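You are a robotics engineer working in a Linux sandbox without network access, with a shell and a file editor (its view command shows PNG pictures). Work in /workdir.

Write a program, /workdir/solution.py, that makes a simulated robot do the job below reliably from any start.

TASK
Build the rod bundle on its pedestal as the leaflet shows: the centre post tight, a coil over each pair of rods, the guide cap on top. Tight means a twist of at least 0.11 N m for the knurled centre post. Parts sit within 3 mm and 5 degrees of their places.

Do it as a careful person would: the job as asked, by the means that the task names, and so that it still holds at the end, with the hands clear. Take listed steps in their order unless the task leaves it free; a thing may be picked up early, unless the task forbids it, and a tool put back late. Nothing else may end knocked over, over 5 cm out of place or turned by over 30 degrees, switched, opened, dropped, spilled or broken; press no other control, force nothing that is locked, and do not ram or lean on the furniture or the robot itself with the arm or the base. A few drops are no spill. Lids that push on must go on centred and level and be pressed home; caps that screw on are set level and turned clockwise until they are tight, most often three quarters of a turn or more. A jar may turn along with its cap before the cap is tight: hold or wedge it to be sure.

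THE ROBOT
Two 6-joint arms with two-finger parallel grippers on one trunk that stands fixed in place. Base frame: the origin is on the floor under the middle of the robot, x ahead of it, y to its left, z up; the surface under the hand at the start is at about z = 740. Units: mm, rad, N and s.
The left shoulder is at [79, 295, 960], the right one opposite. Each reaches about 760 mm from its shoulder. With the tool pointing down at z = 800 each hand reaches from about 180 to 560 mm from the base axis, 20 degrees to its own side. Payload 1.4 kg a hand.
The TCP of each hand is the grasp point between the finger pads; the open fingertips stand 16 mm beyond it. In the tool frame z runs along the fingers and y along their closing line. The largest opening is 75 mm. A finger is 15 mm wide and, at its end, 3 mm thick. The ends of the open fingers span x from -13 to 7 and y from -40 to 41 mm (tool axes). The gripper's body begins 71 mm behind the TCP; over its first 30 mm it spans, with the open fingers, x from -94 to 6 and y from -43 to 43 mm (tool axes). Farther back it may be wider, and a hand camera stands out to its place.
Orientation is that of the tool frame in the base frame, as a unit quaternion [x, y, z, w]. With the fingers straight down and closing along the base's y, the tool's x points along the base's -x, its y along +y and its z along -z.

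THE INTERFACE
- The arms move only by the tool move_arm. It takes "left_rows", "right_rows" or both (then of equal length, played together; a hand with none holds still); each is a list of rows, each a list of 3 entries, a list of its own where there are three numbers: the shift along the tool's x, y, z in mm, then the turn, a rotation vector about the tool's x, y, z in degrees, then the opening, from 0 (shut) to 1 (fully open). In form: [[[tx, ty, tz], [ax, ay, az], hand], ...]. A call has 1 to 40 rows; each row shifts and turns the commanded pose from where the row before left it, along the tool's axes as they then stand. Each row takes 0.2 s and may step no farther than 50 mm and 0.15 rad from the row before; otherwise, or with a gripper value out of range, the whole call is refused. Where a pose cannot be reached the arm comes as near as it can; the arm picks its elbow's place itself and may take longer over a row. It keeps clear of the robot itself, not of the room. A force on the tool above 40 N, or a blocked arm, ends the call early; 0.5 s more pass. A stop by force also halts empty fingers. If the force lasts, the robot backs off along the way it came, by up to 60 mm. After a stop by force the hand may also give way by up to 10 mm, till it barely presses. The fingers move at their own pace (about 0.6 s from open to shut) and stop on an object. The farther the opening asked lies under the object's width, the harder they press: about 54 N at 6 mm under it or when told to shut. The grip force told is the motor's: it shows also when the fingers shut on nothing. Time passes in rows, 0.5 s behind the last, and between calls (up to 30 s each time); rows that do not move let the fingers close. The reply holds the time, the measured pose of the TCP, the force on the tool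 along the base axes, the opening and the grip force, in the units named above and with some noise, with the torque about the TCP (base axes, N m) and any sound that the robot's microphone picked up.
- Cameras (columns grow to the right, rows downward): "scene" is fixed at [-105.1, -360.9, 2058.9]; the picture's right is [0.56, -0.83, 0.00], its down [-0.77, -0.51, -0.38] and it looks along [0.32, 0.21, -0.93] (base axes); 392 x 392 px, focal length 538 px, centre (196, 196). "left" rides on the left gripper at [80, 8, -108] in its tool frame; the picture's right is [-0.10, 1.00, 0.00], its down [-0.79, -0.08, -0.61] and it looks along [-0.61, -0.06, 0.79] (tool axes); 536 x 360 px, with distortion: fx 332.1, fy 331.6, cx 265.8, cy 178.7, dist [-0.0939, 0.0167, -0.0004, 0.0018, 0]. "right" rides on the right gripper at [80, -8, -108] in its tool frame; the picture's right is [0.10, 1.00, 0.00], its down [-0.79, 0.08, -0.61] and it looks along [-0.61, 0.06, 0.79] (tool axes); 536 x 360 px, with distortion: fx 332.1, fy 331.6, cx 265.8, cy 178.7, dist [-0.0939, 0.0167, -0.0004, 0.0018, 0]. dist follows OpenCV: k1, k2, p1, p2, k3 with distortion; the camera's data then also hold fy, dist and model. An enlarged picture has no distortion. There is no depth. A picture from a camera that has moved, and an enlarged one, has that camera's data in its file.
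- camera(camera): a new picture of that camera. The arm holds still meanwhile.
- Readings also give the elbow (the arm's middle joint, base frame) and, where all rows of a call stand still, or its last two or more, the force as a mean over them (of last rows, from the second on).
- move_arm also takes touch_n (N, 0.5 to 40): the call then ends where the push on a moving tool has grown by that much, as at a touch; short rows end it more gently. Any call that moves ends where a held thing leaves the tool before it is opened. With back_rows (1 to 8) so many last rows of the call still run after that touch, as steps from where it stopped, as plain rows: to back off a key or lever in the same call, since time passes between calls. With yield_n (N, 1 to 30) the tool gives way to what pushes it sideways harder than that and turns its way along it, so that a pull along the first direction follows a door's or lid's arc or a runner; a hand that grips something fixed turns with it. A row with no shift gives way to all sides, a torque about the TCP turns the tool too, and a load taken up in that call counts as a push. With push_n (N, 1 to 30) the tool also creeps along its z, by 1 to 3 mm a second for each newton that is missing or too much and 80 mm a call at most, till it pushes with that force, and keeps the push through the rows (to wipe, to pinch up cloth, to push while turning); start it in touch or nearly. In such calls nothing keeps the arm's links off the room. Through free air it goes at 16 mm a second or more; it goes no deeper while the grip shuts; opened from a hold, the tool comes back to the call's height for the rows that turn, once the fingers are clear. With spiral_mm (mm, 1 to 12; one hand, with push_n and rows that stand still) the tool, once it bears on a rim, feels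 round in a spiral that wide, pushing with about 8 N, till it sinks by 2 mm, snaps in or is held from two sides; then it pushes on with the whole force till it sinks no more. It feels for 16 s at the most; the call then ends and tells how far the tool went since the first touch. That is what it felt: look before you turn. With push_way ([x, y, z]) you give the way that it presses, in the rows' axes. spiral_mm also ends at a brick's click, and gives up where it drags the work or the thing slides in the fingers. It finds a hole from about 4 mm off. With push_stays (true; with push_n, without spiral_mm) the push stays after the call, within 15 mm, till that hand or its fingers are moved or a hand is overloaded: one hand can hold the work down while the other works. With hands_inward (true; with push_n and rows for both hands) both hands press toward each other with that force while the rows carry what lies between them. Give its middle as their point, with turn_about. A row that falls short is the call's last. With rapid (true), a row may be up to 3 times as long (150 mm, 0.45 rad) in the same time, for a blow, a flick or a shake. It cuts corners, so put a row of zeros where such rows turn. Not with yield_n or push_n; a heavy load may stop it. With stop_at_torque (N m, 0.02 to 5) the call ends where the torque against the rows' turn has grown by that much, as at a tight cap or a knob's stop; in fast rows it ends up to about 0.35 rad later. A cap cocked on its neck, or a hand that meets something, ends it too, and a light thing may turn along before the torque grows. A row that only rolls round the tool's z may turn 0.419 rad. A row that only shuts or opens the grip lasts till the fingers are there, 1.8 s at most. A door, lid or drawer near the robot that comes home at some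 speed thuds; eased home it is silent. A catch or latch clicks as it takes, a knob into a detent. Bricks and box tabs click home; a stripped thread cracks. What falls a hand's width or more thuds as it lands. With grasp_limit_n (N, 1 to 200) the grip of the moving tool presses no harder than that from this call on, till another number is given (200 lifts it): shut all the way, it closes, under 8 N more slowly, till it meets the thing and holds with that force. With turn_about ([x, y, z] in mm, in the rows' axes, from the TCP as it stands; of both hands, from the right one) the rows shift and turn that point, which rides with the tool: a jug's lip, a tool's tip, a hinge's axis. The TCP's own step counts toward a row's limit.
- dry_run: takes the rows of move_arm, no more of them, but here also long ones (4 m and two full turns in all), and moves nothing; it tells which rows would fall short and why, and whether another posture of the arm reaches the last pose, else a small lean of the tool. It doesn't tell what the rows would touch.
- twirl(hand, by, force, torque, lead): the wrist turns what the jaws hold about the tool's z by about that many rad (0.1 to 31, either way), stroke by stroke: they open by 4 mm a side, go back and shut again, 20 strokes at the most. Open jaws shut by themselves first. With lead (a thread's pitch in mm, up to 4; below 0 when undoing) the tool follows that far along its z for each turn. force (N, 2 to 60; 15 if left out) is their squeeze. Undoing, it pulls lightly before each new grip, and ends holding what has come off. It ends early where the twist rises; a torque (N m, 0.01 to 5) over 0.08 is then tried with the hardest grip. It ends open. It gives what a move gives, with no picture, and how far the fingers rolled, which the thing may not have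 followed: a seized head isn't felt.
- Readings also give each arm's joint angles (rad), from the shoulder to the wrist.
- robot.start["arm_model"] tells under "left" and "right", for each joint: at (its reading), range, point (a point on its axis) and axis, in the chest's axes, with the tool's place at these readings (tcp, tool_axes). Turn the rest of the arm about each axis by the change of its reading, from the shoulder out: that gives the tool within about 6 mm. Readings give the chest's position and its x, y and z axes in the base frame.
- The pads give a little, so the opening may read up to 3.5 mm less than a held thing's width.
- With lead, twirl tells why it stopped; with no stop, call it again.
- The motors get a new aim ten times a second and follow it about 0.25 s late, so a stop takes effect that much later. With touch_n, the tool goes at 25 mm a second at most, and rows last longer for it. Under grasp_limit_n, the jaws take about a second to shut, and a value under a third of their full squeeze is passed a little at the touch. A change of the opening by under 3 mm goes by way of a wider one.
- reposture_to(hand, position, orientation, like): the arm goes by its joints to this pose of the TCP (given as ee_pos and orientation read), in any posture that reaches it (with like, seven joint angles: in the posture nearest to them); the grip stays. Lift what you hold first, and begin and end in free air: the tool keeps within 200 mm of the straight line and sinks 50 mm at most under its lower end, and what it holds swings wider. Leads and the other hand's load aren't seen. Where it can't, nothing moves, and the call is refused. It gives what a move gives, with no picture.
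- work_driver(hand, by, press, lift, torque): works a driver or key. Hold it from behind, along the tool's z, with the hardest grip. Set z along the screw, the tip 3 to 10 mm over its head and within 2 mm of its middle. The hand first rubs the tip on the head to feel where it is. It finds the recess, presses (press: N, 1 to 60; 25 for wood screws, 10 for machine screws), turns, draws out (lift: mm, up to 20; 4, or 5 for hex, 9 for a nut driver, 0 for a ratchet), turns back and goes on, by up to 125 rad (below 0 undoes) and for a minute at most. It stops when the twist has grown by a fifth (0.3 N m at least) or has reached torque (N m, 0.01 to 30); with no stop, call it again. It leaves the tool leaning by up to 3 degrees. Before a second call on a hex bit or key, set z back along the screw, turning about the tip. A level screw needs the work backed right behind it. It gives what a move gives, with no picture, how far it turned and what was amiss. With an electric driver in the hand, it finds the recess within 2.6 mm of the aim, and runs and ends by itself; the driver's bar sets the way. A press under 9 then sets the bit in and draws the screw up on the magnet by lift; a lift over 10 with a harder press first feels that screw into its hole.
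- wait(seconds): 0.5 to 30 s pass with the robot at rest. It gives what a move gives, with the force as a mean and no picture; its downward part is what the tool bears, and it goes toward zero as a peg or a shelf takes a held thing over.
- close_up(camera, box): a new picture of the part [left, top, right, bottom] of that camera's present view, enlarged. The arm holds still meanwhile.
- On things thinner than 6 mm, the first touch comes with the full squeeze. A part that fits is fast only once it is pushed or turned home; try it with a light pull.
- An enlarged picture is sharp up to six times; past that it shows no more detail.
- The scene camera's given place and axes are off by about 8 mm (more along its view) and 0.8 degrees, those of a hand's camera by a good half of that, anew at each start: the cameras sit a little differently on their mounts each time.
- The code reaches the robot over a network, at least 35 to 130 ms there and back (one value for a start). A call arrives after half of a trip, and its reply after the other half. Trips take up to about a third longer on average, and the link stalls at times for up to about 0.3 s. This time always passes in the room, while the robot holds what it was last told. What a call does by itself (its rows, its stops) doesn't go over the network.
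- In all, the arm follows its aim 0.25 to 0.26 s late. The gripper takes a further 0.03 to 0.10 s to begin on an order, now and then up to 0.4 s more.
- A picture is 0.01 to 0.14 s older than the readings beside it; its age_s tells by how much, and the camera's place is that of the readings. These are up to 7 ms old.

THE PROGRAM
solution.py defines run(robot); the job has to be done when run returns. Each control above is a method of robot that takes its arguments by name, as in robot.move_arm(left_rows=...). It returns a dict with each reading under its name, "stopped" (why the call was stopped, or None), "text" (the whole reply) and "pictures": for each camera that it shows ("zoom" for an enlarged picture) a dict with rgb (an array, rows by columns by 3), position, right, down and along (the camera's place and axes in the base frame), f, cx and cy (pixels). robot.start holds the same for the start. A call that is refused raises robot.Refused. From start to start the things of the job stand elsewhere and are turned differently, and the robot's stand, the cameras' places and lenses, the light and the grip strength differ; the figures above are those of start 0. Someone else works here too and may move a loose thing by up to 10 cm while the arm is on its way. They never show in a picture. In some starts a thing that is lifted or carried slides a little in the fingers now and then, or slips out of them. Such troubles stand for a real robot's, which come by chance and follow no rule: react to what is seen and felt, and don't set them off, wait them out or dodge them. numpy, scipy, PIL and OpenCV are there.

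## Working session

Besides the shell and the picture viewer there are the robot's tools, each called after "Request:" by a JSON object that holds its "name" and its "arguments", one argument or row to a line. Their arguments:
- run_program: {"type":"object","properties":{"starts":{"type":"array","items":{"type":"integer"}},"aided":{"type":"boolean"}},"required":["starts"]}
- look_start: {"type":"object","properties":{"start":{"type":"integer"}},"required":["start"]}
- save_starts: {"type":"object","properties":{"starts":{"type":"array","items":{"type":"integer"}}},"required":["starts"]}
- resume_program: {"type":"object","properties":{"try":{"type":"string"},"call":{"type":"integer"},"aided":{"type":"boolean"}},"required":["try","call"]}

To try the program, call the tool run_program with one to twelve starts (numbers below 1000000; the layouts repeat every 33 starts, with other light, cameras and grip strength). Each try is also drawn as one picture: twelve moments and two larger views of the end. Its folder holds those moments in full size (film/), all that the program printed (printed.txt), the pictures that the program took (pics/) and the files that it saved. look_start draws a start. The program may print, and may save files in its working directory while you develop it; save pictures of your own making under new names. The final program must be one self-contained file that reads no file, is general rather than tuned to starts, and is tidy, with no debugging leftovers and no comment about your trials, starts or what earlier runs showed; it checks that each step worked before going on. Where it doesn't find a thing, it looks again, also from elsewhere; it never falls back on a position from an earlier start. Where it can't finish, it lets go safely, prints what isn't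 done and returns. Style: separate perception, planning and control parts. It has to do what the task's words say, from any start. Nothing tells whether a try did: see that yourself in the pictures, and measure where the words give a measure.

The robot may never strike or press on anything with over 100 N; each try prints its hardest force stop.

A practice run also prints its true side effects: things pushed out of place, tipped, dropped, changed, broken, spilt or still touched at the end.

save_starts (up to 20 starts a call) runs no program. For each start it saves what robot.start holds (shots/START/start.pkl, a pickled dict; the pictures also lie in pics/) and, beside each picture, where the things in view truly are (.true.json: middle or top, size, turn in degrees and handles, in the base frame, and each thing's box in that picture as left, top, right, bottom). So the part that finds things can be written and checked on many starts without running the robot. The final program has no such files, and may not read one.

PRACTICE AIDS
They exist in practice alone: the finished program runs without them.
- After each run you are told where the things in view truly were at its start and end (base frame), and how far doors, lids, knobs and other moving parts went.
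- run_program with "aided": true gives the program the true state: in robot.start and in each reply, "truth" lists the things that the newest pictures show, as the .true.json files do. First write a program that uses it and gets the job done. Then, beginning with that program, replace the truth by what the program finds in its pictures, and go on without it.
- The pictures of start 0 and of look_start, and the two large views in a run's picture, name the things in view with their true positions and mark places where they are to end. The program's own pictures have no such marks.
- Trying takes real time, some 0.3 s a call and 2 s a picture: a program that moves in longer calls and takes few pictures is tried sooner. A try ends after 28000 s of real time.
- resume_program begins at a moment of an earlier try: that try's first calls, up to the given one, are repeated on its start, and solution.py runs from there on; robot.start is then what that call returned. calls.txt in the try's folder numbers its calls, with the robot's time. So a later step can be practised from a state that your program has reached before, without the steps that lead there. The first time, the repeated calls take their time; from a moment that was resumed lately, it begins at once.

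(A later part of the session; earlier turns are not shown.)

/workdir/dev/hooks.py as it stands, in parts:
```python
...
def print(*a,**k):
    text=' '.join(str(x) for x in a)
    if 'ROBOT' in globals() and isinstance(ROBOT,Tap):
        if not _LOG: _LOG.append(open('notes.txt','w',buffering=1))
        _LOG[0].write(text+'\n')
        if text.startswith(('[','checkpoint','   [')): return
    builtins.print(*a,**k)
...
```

Request:
{"name": "run_program", "arguments": {
  "starts": [198,210,205,208,213,218,221,224,227,230,233,236]
}}

```text
start 198: the program ran to its end; ended at 906 s after 499 calls; force stops 0; side effects: none; picture: runs/053_start198/film.png
truly, at the start (base frame, mm): rod collar middle [233.0, -294.0, 772.0], turned -3.0 degrees; blue-tipped rod middle [386.0, 212.0, 810.0], turned -90.0 degrees; blue-tipped rod middle [386.0, 174.0, 810.0], turned -90.0 degrees; blue-tipped rod middle [386.0, 136.0, 810.0], turned -90.0 degrees; blue-tipped rod middle [386.0, 98.0, 810.0], turned -90.0 degrees; blue-tipped rod middle [430.0, 212.0, 810.0], turned -90.0 degrees; blue-tipped rod middle [430.0, 174.0, 810.0], turned -90.0 degrees; blue-tipped rod middle [430.0, 136.0, 810.0], turned -90.0 degrees; blue-tipped rod middle [430.0, 98.0, 810.0], turned -90.0 degrees; tied copper coil middle [251.0, 206.0, 757.0], turned -172.0 degrees; tied copper coil middle [271.0, -23.0, 757.0], turned 6.0 degrees; tied copper coil middle [391.0, 296.0, 757.0], turned -88.0 degrees; tied copper coil middle [331.0, 234.0, 765.0], turned 180.0 degrees; guide cap middle [424.0, -371.0, 765.0], turned 78.0 degrees; knurled centre post middle [421.0, -153.0, 765.0], turned -65.0 degrees; rod board middle [380.0, 155.0, 753.0], turned -90.0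 degrees
truly, at the end (base frame, mm): rod collar middle [380.0, -60.0, 805.0], turned -91.0 degrees; blue-tipped rod middle [352.0, -50.0, 846.0], turned 88.0 degrees; blue-tipped rod middle [408.0, -50.0, 846.0], turned 103.0 degrees; blue-tipped rod middle [370.0, -88.0, 846.0], turned -79.0 degrees; blue-tipped rod middle [389.0, -88.0, 846.0], turned -80.0 degrees; blue-tipped rod middle [370.0, -31.0, 846.0], turned -150.0 degrees; blue-tipped rod middle [390.0, -32.0, 846.0], turned -105.0 degrees; blue-tipped rod middle [351.0, -69.0, 846.0], turned -102.0 degrees; blue-tipped rod middle [408.0, -70.0, 846.0], turned -57.0 degrees; tied copper coil middle [408.0, -62.0, 823.0], turned -179.0 degrees; tied copper coil middle [381.0, -87.0, 823.0], turned -90.0 degrees; tied copper coil middle [379.0, -30.0, 823.0], turned -91.0 degrees; tied copper coil middle [353.0, -59.0, 823.0], turned 179.0 degrees; guide cap middle [381.0, -60.0, 907.0], turned 90.0 degrees; knurled centre post middle [380.0, -60.0, 858.0], turned 81.0 degrees; collar board middle [406.0, -294.0, 749.0], turned -90.0 degrees
The rod bundle is built.

start 210: the program ran to its end; ended at 873 s after 492 calls; force stops 0; side effects: none; picture: runs/053_start210/film.png
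truly, at the start (base frame, mm): rod collar middle [321.0, -191.0, 775.0], turned 68.0 degrees; blue-tipped rod middle [436.0, 262.0, 810.0], turned -90.0 degrees; blue-tipped rod middle [436.0, 224.0, 810.0], turned -90.0 degrees; blue-tipped rod middle [436.0, 186.0, 810.0], turned -90.0 degrees; blue-tipped rod middle [436.0, 148.0, 810.0], turned -90.0 degrees; blue-tipped rod middle [480.0, 262.0, 810.0], turned -90.0 degrees; blue-tipped rod middle [480.0, 224.0, 810.0], turned -90.0 degrees; blue-tipped rod middle [480.0, 186.0, 810.0], turned -90.0 degrees; blue-tipped rod middle [480.0, 148.0, 810.0], turned -90.0 degrees; tied copper coil middle [529.0, 235.0, 762.0], turned 76.0 degrees; tied copper coil middle [274.0, 217.0, 757.0], turned 155.0 degrees; tied copper coil middle [347.0, 367.0, 757.0], turned -97.0 degrees; tied copper coil middle [254.0, -62.0, 757.0], turned 57.0 degrees; guide cap middle [499.0, -339.0, 763.0], turned 47.0 degrees; knurled centre post middle [528.0, -125.0, 772.0], turned 124.0 degrees; rod board middle [430.0, 205.0, 753.0], turned -90.0 degrees
truly, at the end (base frame, mm): rod collar middle [430.0, -10.0, 805.0], turned -1.0 degrees; blue-tipped rod middle [421.0, 19.0, 846.0], turned -135.0 degrees; blue-tipped rod middle [440.0, 18.0, 846.0], turned -1.0 degrees; blue-tipped rod middle [459.0, 0.0, 846.0], turned -34.0 degrees; blue-tipped rod middle [458.0, -20.0, 846.0], turned -79.0 degrees; blue-tipped rod middle [402.0, 0.0, 846.0], turned -90.0 degrees; blue-tipped rod middle [402.0, -19.0, 846.0], turned -125.0 degrees; blue-tipped rod middle [420.0, -38.0, 846.0], turned -91.0 degrees; blue-tipped rod middle [440.0, -38.0, 846.0], turned -46.0 degrees; tied copper coil middle [432.0, 18.0, 823.0], turned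 91.0 degrees; tied copper coil middle [458.0, -9.0, 823.0], turned 180.0 degrees; tied copper coil middle [429.0, -37.0, 823.0], turned 89.0 degrees; tied copper coil middle [403.0, -11.0, 823.0], turned -178.0 degrees; guide cap middle [431.0, -9.0, 907.0], turned 90.0 degrees; knurled centre post middle [430.0, -10.0, 858.0], turned 95.0 degrees; rod board middle [430.0, 205.0, 753.0], turned -90.0 degrees
The rod bundle is built.

start 205: the program ran to its end; ended at 953 s after 520 calls; force stops 0; side effects: none; picture: runs/053_start205/film.png
truly, at the start (base frame, mm): rod collar middle [311.0, -254.0, 780.0], turned 86.0 degrees; blue-tipped rod middle [386.0, 162.0, 810.0], turned -90.0 degrees; blue-tipped rod middle [386.0, 124.0, 810.0], turned -90.0 degrees; blue-tipped rod middle [386.0, 86.0, 810.0], turned -90.0 degrees; blue-tipped rod middle [386.0, 48.0, 810.0], turned -90.0 degrees; blue-tipped rod middle [430.0, 162.0, 810.0], turned -90.0 degrees; blue-tipped rod middle [430.0, 124.0, 810.0], turned -90.0 degrees; blue-tipped rod middle [430.0, 86.0, 810.0], turned -90.0 degrees; blue-tipped rod middle [430.0, 48.0, 810.0], turned -90.0 degrees; tied copper coil middle [479.0, 292.0, 757.0], turned -99.0 degrees; tied copper coil middle [239.0, 240.0, 757.0], turned 170.0 degrees; tied copper coil middle [261.0, -64.0, 757.0], turned 143.0 degrees; tied copper coil middle [383.0, 263.0, 757.0], turned 161.0 degrees; knurled centre post middle [316.0, -347.0, 780.0], turned 167.0 degrees; rod board middle [380.0, 105.0, 753.0], turned -90.0 degrees; setting pedestal middle [380.0, -110.0, 761.0], turned -90.0 degrees
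truly, at the end (base frame, mm): rod collar middle [380.0, -110.0, 805.0], turned -1.0 degrees; blue-tipped rod middle [390.0, -82.0, 846.0], turned 103.0 degrees; blue-tipped rod middle [409.0, -101.0, 846.0], turned 175.0 degrees; blue-tipped rod middle [370.0, -138.0, 846.0], turned 102.0 degrees; blue-tipped rod middle [389.0, -139.0, 846.0], turned -92.0 degrees; blue-tipped rod middle [352.0, -100.0, 846.0], turned -101.0 degrees; blue-tipped rod middle [371.0, -82.0, 846.0], turned -132.0 degrees; blue-tipped rod middle [352.0, -119.0, 846.0], turned -77.0 degrees; blue-tipped rod middle [408.0, -121.0, 846.0], turned -77.0 degrees; tied copper coil middle [381.0, -83.0, 823.0], turned 89.0 degrees; tied copper coil middle [408.0, -109.0, 823.0], turned 180.0 degrees; tied copper coil middle [379.0, -138.0, 823.0], turned 91.0 degrees; tied copper coil middle [353.0, -110.0, 823.0], turned -179.0 degrees; guide cap middle [381.0, -111.0, 907.0], turned -91.0 degrees; knurled centre post middle [380.0, -110.0, 858.0], turned 135.0 degrees; collar board middle [382.0, -322.0, 749.0], turned -88.0 degrees
Setback: no post is to be seen
The rod bundle is built.

start 208: the program ran to its end; ended at 840 s after 467 calls; force stops 0; side effects: none; picture: runs/053_start208/film.png
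truly, at the start (base frame, mm): rod collar middle [291.0, -330.0, 776.0], turned -122.0 degrees; blue-tipped rod middle [457.0, 116.0, 810.0], turned -95.0 degrees; blue-tipped rod middle [454.0, 78.0, 810.0], turned -95.0 degrees; blue-tipped rod middle [451.0, 40.0, 810.0], turned -95.0 degrees; blue-tipped rod middle [448.0, 3.0, 810.0], turned -95.0 degrees; blue-tipped rod middle [501.0, 112.0, 810.0], turned -95.0 degrees; blue-tipped rod middle [498.0, 75.0, 810.0], turned -95.0 degrees; blue-tipped rod middle [495.0, 37.0, 810.0], turned -95.0 degrees; blue-tipped rod middle [492.0, -1.0, 810.0], turned -95.0 degrees; tied copper coil middle [447.0, 213.0, 757.0], turned 141.0 degrees; tied copper coil middle [385.0, -15.0, 765.0], turned 124.0 degrees; tied copper coil middle [311.0, -38.0, 757.0], turned -114.0 degrees; tied copper coil middle [325.0, 131.0, 757.0], turned 7.0 degrees; guide cap middle [526.0, -554.0, 757.0], turned -167.0 degrees; knurled centre post middle [259.0, -478.0, 772.0], turned -77.0 degrees; setting pedestal middle [430.0, -160.0, 761.0], turned -90.0 degrees
truly, at the end (base frame, mm): rod collar middle [430.0, -160.0, 805.0], turned 180.0 degrees; blue-tipped rod middle [458.0, -150.0, 846.0], turned -126.0 degrees; blue-tipped rod middle [401.0, -170.0, 846.0], turned -156.0 degrees; blue-tipped rod middle [458.0, -170.0, 846.0], turned -95.0 degrees; blue-tipped rod middle [439.0, -188.0, 846.0], turned -63.0 degrees; blue-tipped rod middle [401.0, -150.0, 846.0], turned -102.0 degrees; blue-tipped rod middle [420.0, -131.0, 846.0], turned 168.0 degrees; blue-tipped rod middle [440.0, -131.0, 846.0], turned 146.0 degrees; tied copper coil middle [400.0, -160.0, 823.0], turned -179.0 degrees; tied copper coil middle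 [429.0, -187.0, 823.0], turned -89.0 degrees; tied copper coil middle [456.0, -159.0, 823.0], turned -180.0 degrees; tied copper coil middle [431.0, -132.0, 823.0], turned 90.0 degrees; guide cap middle [430.0, -159.0, 907.0], turned -180.0 degrees; knurled centre post middle [430.0, -160.0, 858.0], turned 27.0 degrees; collar board middle [401.0, -370.0, 749.0], turned -86.0 degrees; setting pedestal middle [430.0, -160.0, 761.0], turned -90.0 degrees
Setback: the cap isn't seen where it was
The rod bundle is built.

start 213: the program ran to its end; ended at 939 s after 486 calls; force stops 0; side effects: none; picture: runs/053_start213/film.png
truly, at the start (base frame, mm): rod collar middle [365.0, -195.0, 781.0], turned -30.0 degrees; blue-tipped rod middle [374.0, 254.0, 810.0], turned -91.0 degrees; blue-tipped rod middle [373.0, 216.0, 810.0], turned -91.0 degrees; blue-tipped rod middle [372.0, 178.0, 810.0], turned -91.0 degrees; blue-tipped rod middle [372.0, 140.0, 810.0], turned -91.0 degrees; blue-tipped rod middle [418.0, 253.0, 810.0], turned -91.0 degrees; blue-tipped rod middle [417.0, 215.0, 810.0], turned -91.0 degrees; blue-tipped rod middle [416.0, 177.0, 810.0], turned -91.0 degrees; blue-tipped rod middle [416.0, 139.0, 810.0], turned -91.0 degrees; tied copper coil middle [235.0, 41.0, 757.0], turned -106.0 degrees; tied copper coil middle [221.0, 124.0, 757.0], turned 30.0 degrees; tied copper coil middle [498.0, 375.0, 757.0], turned -129.0 degrees; tied copper coil middle [393.0, 361.0, 757.0], turned 6.0 degrees; guide cap middle [516.0, -321.0, 762.0], turned -176.0 degrees; knurled centre post middle [473.0, -191.0, 780.0], turned 147.0 degrees; setting pedestal middle [380.0, -10.0, 761.0], turned -90.0 degrees
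truly, at the end (base frame, mm): rod collar middle [380.0, -10.0, 805.0], turned -91.0 degrees; blue-tipped rod middle [352.0, 0.0, 846.0], turned -78.0 degrees; blue-tipped rod middle [371.0, 18.0, 846.0], turned -137.0 degrees; blue-tipped rod middle [409.0, -1.0, 846.0], turned 102.0 degrees; blue-tipped rod middle [408.0, -20.0, 846.0], turned -101.0 degrees; blue-tipped rod middle [352.0, -19.0, 846.0], turned 162.0 degrees; blue-tipped rod middle [390.0, 17.0, 846.0], turned -4.0 degrees; blue-tipped rod middle [370.0, -38.0, 846.0], turned -138.0 degrees; blue-tipped rod middle [389.0, -38.0, 846.0], turned -34.0 degrees; tied copper coil middle [380.0, 16.0, 823.0], turned -92.0 degrees; tied copper coil middle [353.0, -10.0, 823.0], turned -1.0 degrees; tied copper coil middle [407.0, -9.0, 823.0], turned -178.0 degrees; tied copper coil middle [379.0, -39.0, 823.0], turned -90.0 degrees; guide cap middle [380.0, -11.0, 907.0], turned -90.0 degrees; knurled centre post middle [380.0, -10.0, 858.0], turned 113.0 degrees; rod board middle [367.0, 197.0, 753.0], turned -91.0 degrees
The rod bundle is built.

start 218: the program ran to its end; ended at 1160 s after 640 calls; force stops 0; side effects: none; picture: runs/053_start218/film.png
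truly, at the start (base frame, mm): rod collar middle [333.0, -394.0, 772.0], turned -73.0 degrees; blue-tipped rod middle [486.0, 162.0, 810.0], turned -90.0 degrees; blue-tipped rod middle [486.0, 124.0, 810.0], turned -90.0 degrees; blue-tipped rod middle [486.0, 86.0, 810.0], turned -90.0 degrees; blue-tipped rod middle [486.0, 48.0, 810.0], turned -90.0 degrees; blue-tipped rod middle [530.0, 162.0, 810.0], turned -90.0 degrees; blue-tipped rod middle [530.0, 124.0, 810.0], turned -90.0 degrees; blue-tipped rod middle [530.0, 86.0, 810.0], turned -90.0 degrees; blue-tipped rod middle [530.0, 48.0, 810.0], turned -90.0 degrees; tied copper coil middle [423.0, 290.0, 757.0], turned -176.0 degrees; tied copper coil middle [617.0, 269.0, 757.0], turned 164.0 degrees; tied copper coil middle [327.0, -78.0, 757.0], turned -1.0 degrees; tied copper coil middle [595.0, 32.0, 750.0], turned 147.0 degrees; guide cap middle [583.0, -423.0, 763.0], turned 99.0 degrees; knurled centre post middle [351.0, -227.0, 772.0], turned 117.0 degrees; setting pedestal middle [480.0, -110.0, 761.0], turned -90.0 degrees
truly, at the end (base frame, mm): rod collar middle [480.0, -110.0, 805.0], turned 90.0 degrees; blue-tipped rod middle [508.0, -100.0, 846.0], turned -101.0 degrees; blue-tipped rod middle [470.0, -138.0, 846.0], turned -90.0 degrees; blue-tipped rod middle [490.0, -138.0, 846.0], turned -101.0 degrees; blue-tipped rod middle [508.0, -119.0, 846.0], turned -11.0 degrees; blue-tipped rod middle [490.0, -81.0, 846.0], turned -57.0 degrees; blue-tipped rod middle [451.0, -119.0, 846.0], turned -56.0 degrees; blue-tipped rod middle [470.0, -81.0, 846.0], turned 8.0 degrees; blue-tipped rod middle [451.0, -100.0, 846.0], turned -102.0 degrees; tied copper coil middle [481.0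, -137.0, 823.0], turned 93.0 degrees; tied copper coil middle [481.0, -82.0, 823.0], turned 92.0 degrees; tied copper coil middle [506.0, -110.0, 823.0], turned 0.0 degrees; tied copper coil middle [452.0, -111.0, 823.0], turned 179.0 degrees; guide cap middle [481.0, -110.0, 907.0], turned 90.0 degrees; knurled centre post middle [480.0, -110.0, 858.0], turned 162.0 degrees; collar board middle [497.0, -322.0, 749.0], turned -96.0 degrees
Setback: stopped in row 1 (right hand): the held thing left the tool; the commanded pose is now the measured one
Setback: the rack isn't seen clearly
Setback: the coil had to be pushed clear
Setback: the coil had to be pushed clear
Setback: the coil had to be pushed clear
The rod bundle is built.

start 221: the program ran to its end; ended at 951 s after 514 calls; force stops 0; side effects: none; picture: runs/053_start221/film.png
truly, at the start (base frame, mm): rod collar middle [324.0, -157.0, 772.0], turned -15.0 degrees; blue-tipped rod middle [509.0, 202.0, 810.0], turned -96.0 degrees; blue-tipped rod middle [505.0, 165.0, 810.0], turned -96.0 degrees; blue-tipped rod middle [501.0, 127.0, 810.0], turned -96.0 degrees; blue-tipped rod middle [497.0, 89.0, 810.0], turned -96.0 degrees; blue-tipped rod middle [553.0, 198.0, 810.0], turned -96.0 degrees; blue-tipped rod middle [549.0, 160.0, 810.0], turned -96.0 degrees; blue-tipped rod middle [545.0, 122.0, 810.0], turned -96.0 degrees; blue-tipped rod middle [541.0, 84.0, 810.0], turned -96.0 degrees; tied copper coil middle [440.0, 126.0, 765.0], turned 13.0 degrees; tied copper coil middle [348.0, -2.0, 757.0], turned -12.0 degrees; tied copper coil middle [564.0, 319.0, 757.0], turned -131.0 degrees; tied copper coil middle [469.0, 411.0, 757.0], turned 84.0 degrees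; guide cap middle [546.0, -294.0, 765.0], turned 38.0 degrees; knurled centre post middle [441.0, -279.0, 780.0], turned 92.0 degrees; rod board middle [497.0, 146.0, 753.0], turned -96.0 degrees
truly, at the end (base frame, mm): rod collar middle [480.0, -60.0, 805.0], turned -90.0 degrees; blue-tipped rod middle [508.0, -50.0, 846.0], turned -102.0 degrees; blue-tipped rod middle [470.0, -88.0, 846.0], turned -98.0 degrees; blue-tipped rod middle [490.0, -88.0, 846.0], turned -104.0 degrees; blue-tipped rod middle [508.0, -70.0, 846.0], turned -57.0 degrees; blue-tipped rod middle [490.0, -31.0, 846.0], turned -68.0 degrees; blue-tipped rod middle [451.0, -69.0, 846.0], turned -72.0 degrees; blue-tipped rod middle [470.0, -31.0, 846.0], turned -23.0 degrees; blue-tipped rod middle [451.0, -50.0, 846.0], turned -128.0 degrees; tied copper coil middle [478.0, -87.0, 823.0], turned 87.0 degrees; tied copper coil middle [508.0, -60.0, 823.0], turned 2.0 degrees; tied copper coil middle [453.0, -59.0, 823.0], turned 179.0 degrees; tied copper coil middle [480.0, -34.0, 823.0], turned -92.0 degrees; guide cap middle [480.0, -59.0, 907.0], turned 90.0 degrees; knurled centre post middle [480.0, -60.0, 858.0], turned 153.0 degrees; collar board middle [480.0, -275.0, 749.0], turned -90.0 degrees
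Setback: stopped in row 5 (right hand): the held thing left the tool; the commanded pose is now the measured one
The rod bundle is built.

start 224: the program ran to its end; ended at 821 s after 461 calls; force stops 0; side effects: none; picture: runs/053_start224/film.png
truly, at the start (base frame, mm): rod collar middle [328.0, -97.0, 772.0], turned 81.0 degrees; blue-tipped rod middle [487.0, 322.0, 810.0], turned -93.0 degrees; blue-tipped rod middle [485.0, 284.0, 810.0], turned -93.0 degrees; blue-tipped rod middle [483.0, 246.0, 810.0], turned -93.0 degrees; blue-tipped rod middle [481.0, 208.0, 810.0], turned -93.0 degrees; blue-tipped rod middle [531.0, 319.0, 810.0], turned -93.0 degrees; blue-tipped rod middle [529.0, 282.0, 810.0], turned -93.0 degrees; blue-tipped rod middle [527.0, 244.0, 810.0], turned -93.0 degrees; blue-tipped rod middle [524.0, 206.0, 810.0], turned -93.0 degrees; tied copper coil middle [407.0, 249.0, 765.0], turned 84.0 degrees; tied copper coil middle [635.0, 396.0, 757.0], turned -2.0 degrees; tied copper coil middle [335.0, 10.0, 757.0], turned 119.0 degrees; tied copper coil middle [337.0, 147.0, 757.0], turned 99.0 degrees; guide cap middle [337.0, -279.0, 757.0], turned 50.0 degrees; knurled centre post middle [588.0, 37.0, 772.0], turned -92.0 degrees; rod board middle [478.0, 266.0, 753.0], turned -93.0 degrees
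truly, at the end (base frame, mm): rod collar middle [480.0, 40.0, 805.0], turned 89.0 degrees; blue-tipped rod middle [508.0, 30.0, 846.0], turned 145.0 degrees; blue-tipped rod middle [470.0, 12.0, 846.0], turned -153.0 degrees; blue-tipped rod middle [508.0, 50.0, 846.0], turned -35.0 degrees; blue-tipped rod middle [489.0, 12.0, 846.0], turned -51.0 degrees; blue-tipped rod middle [490.0, 68.0, 846.0], turned 163.0 degrees; blue-tipped rod middle [452.0, 50.0, 846.0], turned -97.0 degrees; blue-tipped rod middle [471.0, 69.0, 846.0], turned -170.0 degrees; blue-tipped rod middle [452.0, 31.0, 846.0], turned -79.0 degrees; tied copper coil middle [480.0, 12.0, 823.0], turned 90.0 degrees; tied copper coil middle [451.0, 39.0, 823.0], turned -1.0 degrees; tied copper coil middle [481.0, 67.0, 823.0], turned 90.0 degrees; tied copper coil middle [507.0, 39.0, 823.0], turned 180.0 degrees; guide cap middle [480.0, 41.0, 907.0], turned 0.0 degrees; knurled centre post middle [480.0, 40.0, 858.0], turned -93.0 degrees; rod board middle [478.0, 266.0, 753.0], turned -93.0 degrees
The rod bundle is built.

start 227: the program ran to its end; ended at 938 s after 520 calls; force stops 0; side effects: none; picture: runs/053_start227/film.png
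truly, at the start (base frame, mm): rod collar middle [266.0, -331.0, 776.0], turned -169.0 degrees; blue-tipped rod middle [386.0, 262.0, 810.0], turned -90.0 degrees; blue-tipped rod middle [386.0, 224.0, 810.0], turned -90.0 degrees; blue-tipped rod middle [386.0, 186.0, 810.0], turned -90.0 degrees; blue-tipped rod middle [386.0, 148.0, 810.0], turned -90.0 degrees; blue-tipped rod middle [430.0, 262.0, 810.0], turned -90.0 degrees; blue-tipped rod middle [430.0, 224.0, 810.0], turned -90.0 degrees; blue-tipped rod middle [430.0, 186.0, 810.0], turned -90.0 degrees; blue-tipped rod middle [430.0, 148.0, 810.0], turned -90.0 degrees; tied copper coil middle [623.0, 342.0, 757.0], turned -95.0 degrees; tied copper coil middle [479.0, 337.0, 757.0], turned 169.0 degrees; tied copper coil middle [481.0, 201.0, 762.0], turned 56.0 degrees; tied copper coil middle [213.0, 80.0, 757.0], turned -163.0 degrees; guide cap middle [412.0, -384.0, 762.0], turned 111.0 degrees; knurled centre post middle [229.0, -114.0, 772.0], turned -81.0 degrees; rod board middle [380.0, 205.0, 753.0], turned -90.0 degrees
truly, at the end (base frame, mm): rod collar middle [380.0, -10.0, 805.0], turned -1.0 degrees; blue-tipped rod middle [352.0, -19.0, 846.0], turned -134.0 degrees; blue-tipped rod middle [390.0, 19.0, 846.0], turned -57.0 degrees; blue-tipped rod middle [409.0, 0.0, 846.0], turned 98.0 degrees; blue-tipped rod middle [408.0, -19.0, 846.0], turned -79.0 degrees; blue-tipped rod middle [371.0, 19.0, 846.0], turned 30.0 degrees; blue-tipped rod middle [352.0, 1.0, 846.0], turned -79.0 degrees; blue-tipped rod middle [370.0, -38.0, 846.0], turned -88.0 degrees; blue-tipped rod middle [390.0, -38.0, 846.0], turned -36.0 degrees; tied copper coil middle [379.0, -37.0, 823.0],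 turned -90.0 degrees; tied copper coil middle [407.0, -10.0, 823.0], turned 178.0 degrees; tied copper coil middle [379.0, 19.0, 823.0], turned -90.0 degrees; tied copper coil middle [350.0, -11.0, 823.0], turned -179.0 degrees; guide cap middle [381.0, -8.0, 907.0], turned 180.0 degrees; knurled centre post middle [380.0, -10.0, 858.0], turned -122.0 degrees; rod board middle [380.0, 205.0, 753.0], turned -90.0 degrees
The rod bundle is built.

start 230: the program ran to its end; ended at 1004 s after 520 calls; force stops 0; side effects: none; picture: runs/053_start230/film.png
truly, at the start (base frame, mm): rod collar middle [264.0, -377.0, 772.0], turned -24.0 degrees; blue-tipped rod middle [398.0, 164.0, 810.0], turned -87.0 degrees; blue-tipped rod middle [400.0, 126.0, 810.0], turned -87.0 degrees; blue-tipped rod middle [401.0, 88.0, 810.0], turned -87.0 degrees; blue-tipped rod middle [403.0, 50.0, 810.0], turned -87.0 degrees; blue-tipped rod middle [442.0, 166.0, 810.0], turned -87.0 degrees; blue-tipped rod middle [443.0, 128.0, 810.0], turned -87.0 degrees; blue-tipped rod middle [445.0, 90.0, 810.0], turned -87.0 degrees; blue-tipped rod middle [447.0, 52.0, 810.0], turned -87.0 degrees; tied copper coil middle [239.0, 273.0, 757.0], turned 106.0 degrees; tied copper coil middle [445.0, 227.0, 761.0], turned -171.0 degrees; tied copper coil middle [213.0, -103.0, 757.0], turned 123.0 degrees; tied copper coil middle [212.0, 129.0, 757.0], turned 28.0 degrees; guide cap middle [521.0, -412.0, 757.0], turned 80.0 degrees; setting pedestal middle [380.0, -110.0, 761.0], turned -90.0 degrees; rod board middle [395.0, 107.0, 753.0], turned -87.0 degrees
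truly, at the end (base frame, mm): rod collar middle [380.0, -110.0, 805.0], turned -90.0 degrees; blue-tipped rod middle [408.0, -100.0, 846.0], turned -102.0 degrees; blue-tipped rod middle [390.0, -81.0, 846.0], turned -128.0 degrees; blue-tipped rod middle [408.0, -119.0, 846.0], turned -34.0 degrees; blue-tipped rod middle [390.0, -138.0, 846.0], turned -72.0 degrees; blue-tipped rod middle [370.0, -81.0, 846.0], turned -147.0 degrees; blue-tipped rod middle [352.0, -100.0, 846.0], turned 95.0 degrees; blue-tipped rod middle [352.0, -119.0, 846.0], turned -56.0 degrees; blue-tipped rod middle [370.0, -138.0, 846.0], turned -26.0 degrees; tied copper coil middle [380.0, -81.0, 823.0], turned 91.0 degrees; tied copper coil middle [406.0, -109.0, 823.0], turned -180.0 degrees; tied copper coil middle [351.0, -111.0, 823.0], turned -2.0 degrees; tied copper coil middle [380.0, -137.0, 823.0], turned -90.0 degrees; guide cap middle [381.0, -109.0, 907.0], turned 89.0 degrees; knurled centre post middle [380.0, -110.0, 858.0], turned 55.0 degrees; collar board middle [390.0, -321.0, 749.0], turned -97.0 degrees
Setback: the collar isn't where it was
Setback: the collar isn't seen where it was
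Setback: the rack isn't seen clearly
Setback: the rod isn't seen where it was
The rod bundle is built.

start 233: the program ran to its end; ended at 904 s after 493 calls; force stops 0; side effects: none; picture: runs/053_start233/film.png
truly, at the start (base frame, mm): rod collar middle [235.0, -226.0, 772.0], turned -23.0 degrees; blue-tipped rod middle [404.0, 201.0, 810.0], turned -93.0 degrees; blue-tipped rod middle [403.0, 163.0, 810.0], turned -93.0 degrees; blue-tipped rod middle [401.0, 125.0, 810.0], turned -93.0 degrees; blue-tipped rod middle [399.0, 87.0, 810.0], turned -93.0 degrees; blue-tipped rod middle [448.0, 199.0, 810.0], turned -93.0 degrees; blue-tipped rod middle [447.0, 161.0, 810.0], turned -93.0 degrees; blue-tipped rod middle [445.0, 123.0, 810.0], turned -93.0 degrees; blue-tipped rod middle [443.0, 85.0, 810.0], turned -93.0 degrees; tied copper coil middle [443.0, 302.0, 757.0], turned 53.0 degrees; tied copper coil middle [404.0, 417.0, 757.0], turned 174.0 degrees; tied copper coil middle [253.0, 179.0, 757.0], turned -24.0 degrees; tied copper coil middle [502.0, 203.0, 761.0], turned -101.0 degrees; guide cap middle [505.0, -480.0, 757.0], turned -126.0 degrees; knurled centre post middle [448.0, -196.0, 780.0], turned 152.0 degrees; setting pedestal middle [380.0, -60.0, 761.0], turned -90.0 degrees
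truly, at the end (base frame, mm): rod collar middle [380.0, -60.0, 805.0], turned -91.0 degrees; blue-tipped rod middle [390.0, -32.0, 846.0], turned -143.0 degrees; blue-tipped rod middle [352.0, -69.0, 846.0], turned -56.0 degrees; blue-tipped rod middle [370.0, -88.0, 846.0], turned -80.0 degrees; blue-tipped rod middle [389.0, -88.0, 846.0], turned -53.0 degrees; blue-tipped rod middle [371.0, -32.0, 846.0], turned -146.0 degrees; blue-tipped rod middle [352.0, -50.0, 846.0], turned -14.0 degrees; blue-tipped rod middle [409.0, -51.0, 846.0], turned -34.0 degrees; blue-tipped rod middle [408.0, -70.0, 846.0], turned -61.0 degrees; tied copper coil middle [407.0, -60.0, 823.0], turned -1.0 degrees; tied copper coil middle [380.0, -32.0, 823.0], turned 91.0 degrees; tied copper coil middle [379.0, -88.0, 823.0], turned -90.0 degrees; tied copper coil middle [353.0, -61.0, 823.0], turned 180.0 degrees; guide cap middle [380.0, -60.0, 907.0], turned -89.0 degrees; knurled centre post middle [380.0, -60.0, 858.0], turned 121.0 degrees; collar board middle [393.0, -291.0, 749.0], turned -89.0 degrees
The rod bundle is built.

start 236: the program ran to its end; ended at 991 s after 557 calls; force stops 0; side effects: none; picture: runs/053_start236/film.png
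truly, at the start (base frame, mm): rod collar middle [382.0, -282.0, 780.0], turned -118.0 degrees; blue-tipped rod middle [467.0, 169.0, 810.0], turned -79.0 degrees; blue-tipped rod middle [474.0, 131.0, 810.0], turned -79.0 degrees; blue-tipped rod middle [482.0, 94.0, 810.0], turned -79.0 degrees; blue-tipped rod middle [489.0, 57.0, 810.0], turned -79.0 degrees; blue-tipped rod middle [510.0, 177.0, 810.0], turned -79.0 degrees; blue-tipped rod middle [517.0, 140.0, 810.0], turned -79.0 degrees; blue-tipped rod middle [525.0, 103.0, 810.0], turned -79.0 degrees; blue-tipped rod middle [532.0, 66.0, 810.0], turned -79.0 degrees; tied copper coil middle [406.0, 272.0, 757.0], turned 107.0 degrees; tied copper coil middle [344.0, -158.0, 757.0], turned 74.0 degrees; tied copper coil middle [599.0, 407.0, 757.0], turned 61.0 degrees; tied copper coil middle [299.0, -1.0, 757.0], turned -163.0 degrees; guide cap middle [576.0, -474.0, 757.0], turned -93.0 degrees; knurled centre post middle [529.0, -269.0, 780.0], turned -103.0 degrees; rod board middle [472.0, 112.0, 753.0], turned -79.0 degrees
truly, at the end (base frame, mm): rod collar middle [480.0, -110.0, 805.0], turned -90.0 degrees; blue-tipped rod middle [508.0, -100.0, 846.0], turned -101.0 degrees; blue-tipped rod middle [470.0, -138.0, 846.0], turned -101.0 degrees; blue-tipped rod middle [489.0, -138.0, 846.0], turned -101.0 degrees; blue-tipped rod middle [508.0, -120.0, 846.0], turned -34.0 degrees; blue-tipped rod middle [489.0, -82.0, 846.0], turned -49.0 degrees; blue-tipped rod middle [451.0, -120.0, 846.0], turned -52.0 degrees; blue-tipped rod middle [470.0, -81.0, 846.0], turned -4.0 degrees; blue-tipped rod middle [451.0, -100.0, 846.0], turned -104.0 degrees; tied copper coil middle [481.0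, -84.0, 823.0], turned 88.0 degrees; tied copper coil middle [507.0, -110.0, 823.0], turned 0.0 degrees; tied copper coil middle [451.0, -112.0, 823.0], turned -1.0 degrees; tied copper coil middle [479.0, -136.0, 823.0], turned 90.0 degrees; guide cap middle [479.0, -110.0, 907.0], turned -90.0 degrees; knurled centre post middle [480.0, -110.0, 858.0], turned -88.0 degrees; collar board middle [451.0, -308.0, 749.0], turned -90.0 degrees
Setback: the rod can't be fitted as it is held
The rod bundle is built.
```

```bash
cd /workdir && cmp solution.py final_v4.py && echo same; cat dev/judge.py; ls runs/053_start198; tail -3 runs/053_start218/printed.txt
```

```text
same
import sys,re,numpy as np
# judge.py "<truly at the end line>"
def judge(line):
    T=[(m[0].strip(),np.array(eval(m[1])),float(m[2])) for m in re.findall(r'([a-z\- ]+) middle (\[[^\]]+\]), turned (-?[\d.]+)',line)]
    g=lambda n:[t for t in T if t[0].endswith(n)]
    c=g('rod collar')[0]; print('collar',c[1],c[2])
    o=np.round(c[1][:2],0)
    for n,z in(('post',858),('cap',907)):
        for t in g(n): print(n,t[1]-np.r_[o,z],(t[2]-c[2]+45)%90-45)
    for t in g('coil'):
        d=t[1][:2]-o; k=np.round(np.arctan2(d[1],d[0])/np.pi*2)*np.pi/2
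        e=d-28.37*np.array([np.cos(k),np.sin(k)]); print('coil',e.round(1),round(float(np.hypot(*e)),1),t[1][2]-823,(t[2]+45)%90-45)
    print('rods',len(g('rod')),[(round(float(np.hypot(*(t[1][:2]-o))),0),t[1][2]) for t in g('tipped rod')])
judge(sys.argv[1] if len(sys.argv)>1 else sys.stdin.read())
calls.txt
film
film.png
pics
printed.txt
solution.py
Setback: the coil had to be pushed clear
Setback: the coil had to be pushed clear
The rod bundle is built.
```

View /workdir/runs/053_start208/film.png

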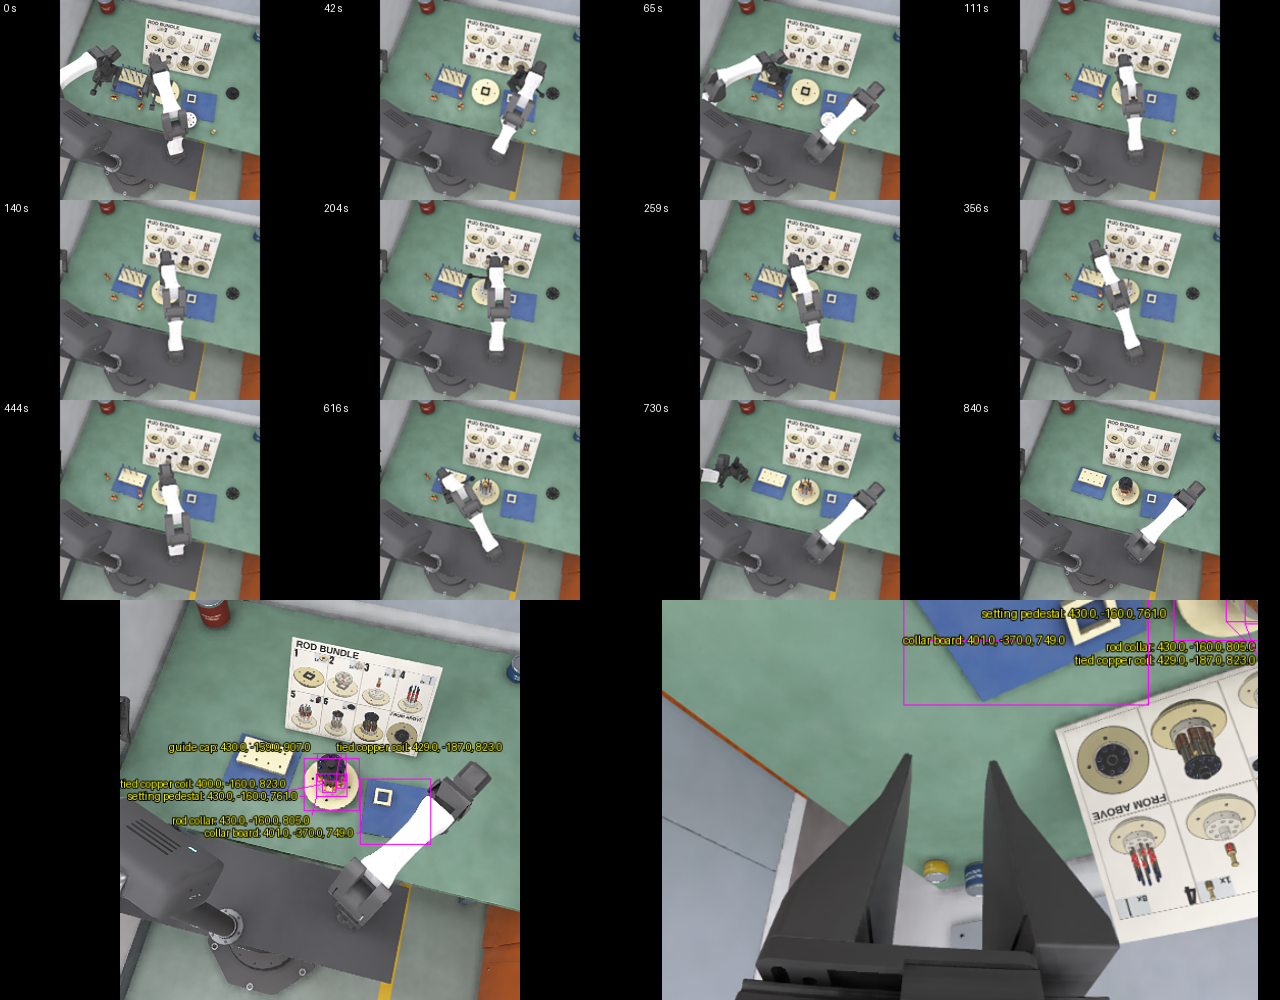

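```bash
cd /workdir && for r in 218 221; do echo == $r; cat runs/053_start$r/printed.txt; grep -n -i "left the\|stopp" runs/053_start$r/calls.txt | cut -c1-220 | head -20; done; sed -n 1,6p runs/053_start218/calls.txt | cut -c1-200; cat dev/q49.py
```

```text
== 218
Setback: stopped in row 1 (right hand): the held thing left the tool; the commanded pose is now the measured one
Setback: the rack isn't seen clearly
Setback: the coil had to be pushed clear
Setback: the coil had to be pushed clear
Setback: the coil had to be pushed clear
The rod bundle is built.
== 221
Setback: stopped in row 5 (right hand): the held thing left the tool; the commanded pose is now the measured one
The rod bundle is built.
1 0.8 s move_arm
2 3.3 s move_arm
3 5.5 s move_arm
4 5.6 s close_up
5 7.4 s move_arm
6 7.4 s close_up
exec(open('/workdir/dev/lib.py').read())
R=sys.argv[1]; lo,hi=map(int,sys.argv[2].split('-'))
calls=[l.split() for l in open(R+'/calls.txt')]
cl=[c for c in calls if c[3]=='close_up']
P=sorted(glob.glob(R+'/pics/*_zoom.json'),key=lambda f:int(os.path.basename(f).split('_')[0]))
print(len(cl),len(P))
st=pickle.load(open('shots/0/start.pkl','rb'))
class F: start=st
arms=[Arm(F,s) for s in('left','right')]
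ims=[]
for c,f in zip(cl,P):
    if lo<=int(c[0])<=hi:
        d=json.load(open(f)); C=camera_pose(d); out=[]
        for a in arms:
            T=C@inverse(a.given_mount); q=a.kinematics.ideal_joints(T)
            if a.kinematics.margin(q)>-0.05: out.append(f'{a.side} tcp {T[:3,3].round(0)} z {T[:3,2]} elbow {a.kinematics.links(q)[2][:3,3].round(0)} q {q}')
        print(c[0],c[1],os.path.basename(f),*out,sep=' | ')
        ims.append(label(cv2.resize(cv2.imread(f[:-4]+'png')[:,:,::-1],(400,267)),f'{c[0]} {c[1]}s'))
sheet(ims[:16],4)
```

```bash
cd /workdir && python dev/q49.py runs/053_start208 440-467 | cut -c1-60 && cp v/a.png v/b208.png; python - <<'E'
import glob,os,cv2,numpy as np
P=sorted(glob.glob('/workdir/runs/053_start208/pics/*_zoom.png'),key=lambda f:int(os.path.basename(f).split('_')[0]))[-4:]
ims=[cv2.resize(cv2.imread(f),(640,430)) for f in P]
cv2.imwrite('/workdir/v/b208.png',np.vstack([np.hstack(ims[:2]),np.hstack(ims[2:])]))
E
```

```text
105 105
446 | 798.7 | 496_zoom.json | right tcp [ 430. -159.  960.] 
457 | 811.8 | 508_zoom.json | right tcp [ 377. -225.  945.] 
459 | 816.6 | 510_zoom.json | right tcp [ 359. -196.  894.] 
461 | 822.4 | 512_zoom.json | right tcp [ 463. -300.  923.] 
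464 | 832.3 | 515_zoom.json | left tcp [422. -71. 887.] z [ 
466 | 835.8 | 517_zoom.json | left tcp [474. -69. 864.] z [-
```

View /workdir/v/b208.png

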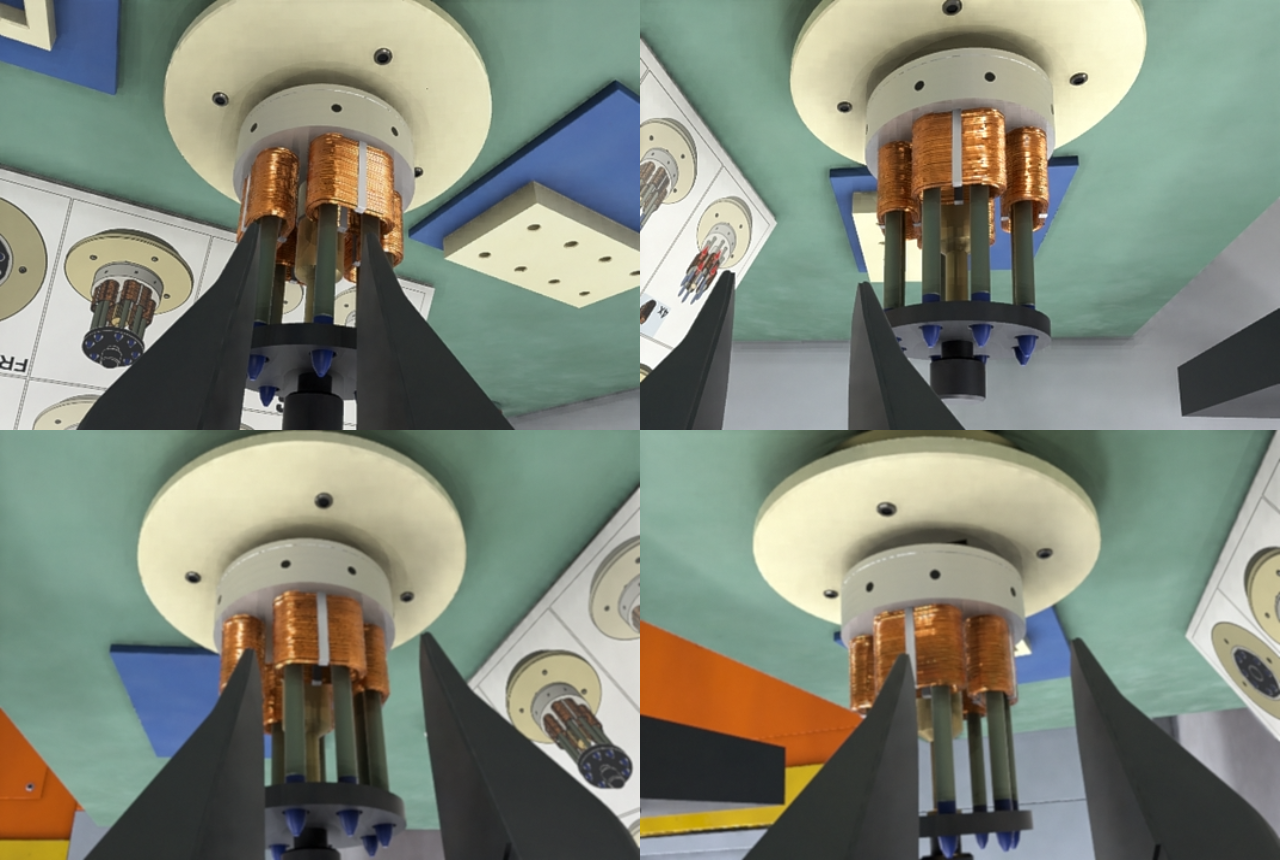

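View /workdir/runs/053_start218/film.png

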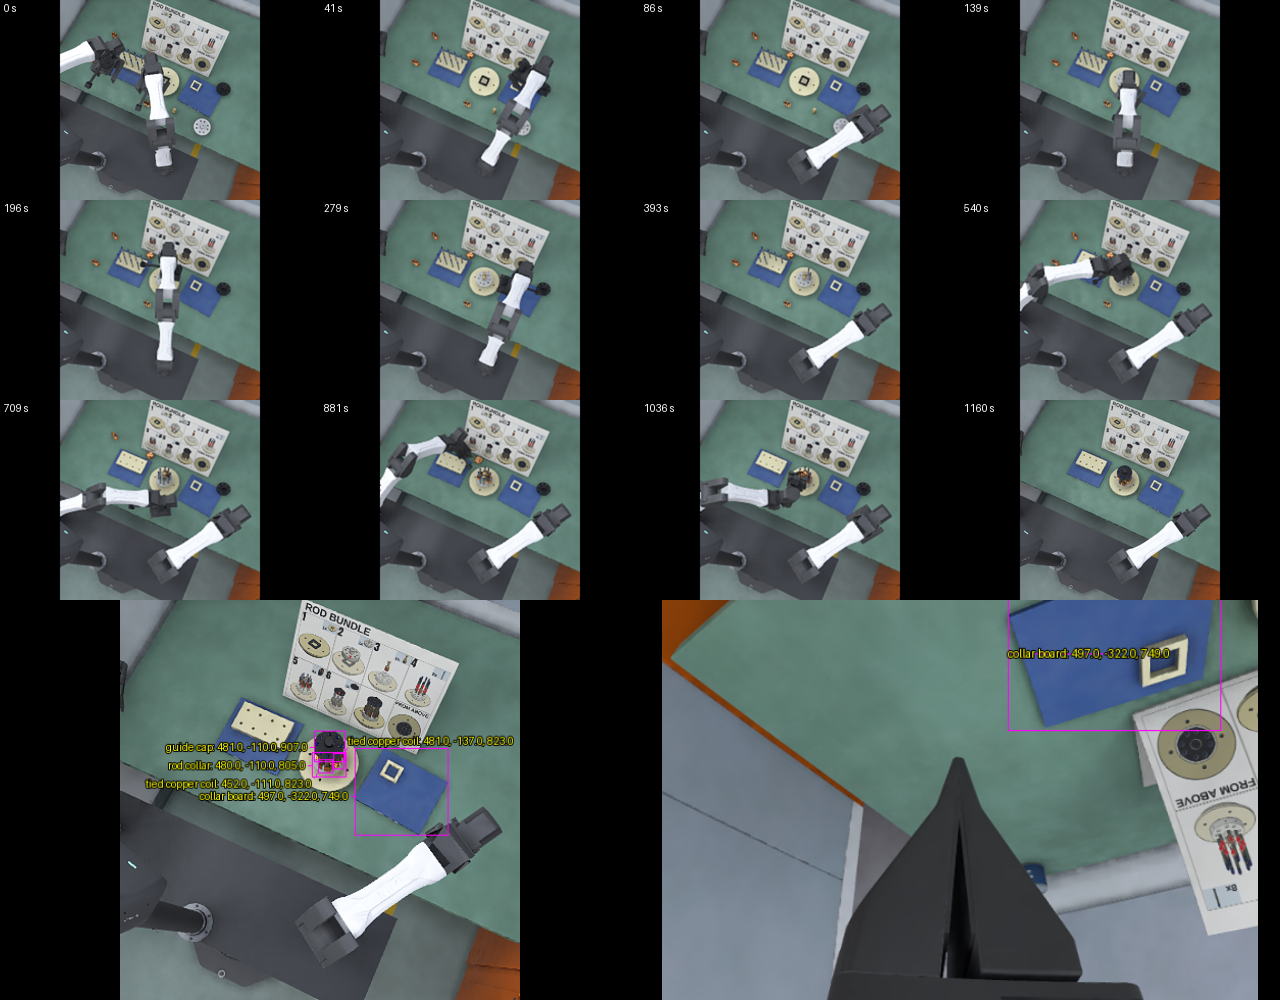

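```bash
cd /workdir && python - <<'E'
import glob,os,cv2,numpy as np,json
for r,lo,hi in(('218',100,420),('221',60,950)):
    R=f'/workdir/runs/053_start{r}'
    calls=[l.split() for l in open(R+'/calls.txt')]
    cl=[c for c in calls if c[3]=='close_up']
    P=sorted(glob.glob(R+'/pics/*_zoom.json'),key=lambda f:int(os.path.basename(f).split('_')[0]))
    ims=[]
    for c,f in zip(cl,P):
        if lo<=float(c[1])<=hi:
            im=cv2.resize(cv2.imread(f[:-4]+'png'),(160,107)); cv2.putText(im,f'{c[0]} {c[1][:-2]}s',(2,12),0,0.4,(0,255,255),1); ims.append(im)
    n=10
    ims+= [ims[0]*0]*(-len(ims)%n)
    cv2.imwrite(f'/workdir/v/s{r}.png',np.vstack([np.hstack(ims[i:i+n]) for i in range(0,len(ims),n)]))
    print(r,len(ims))
E
```

```text
218 40
221 110
```

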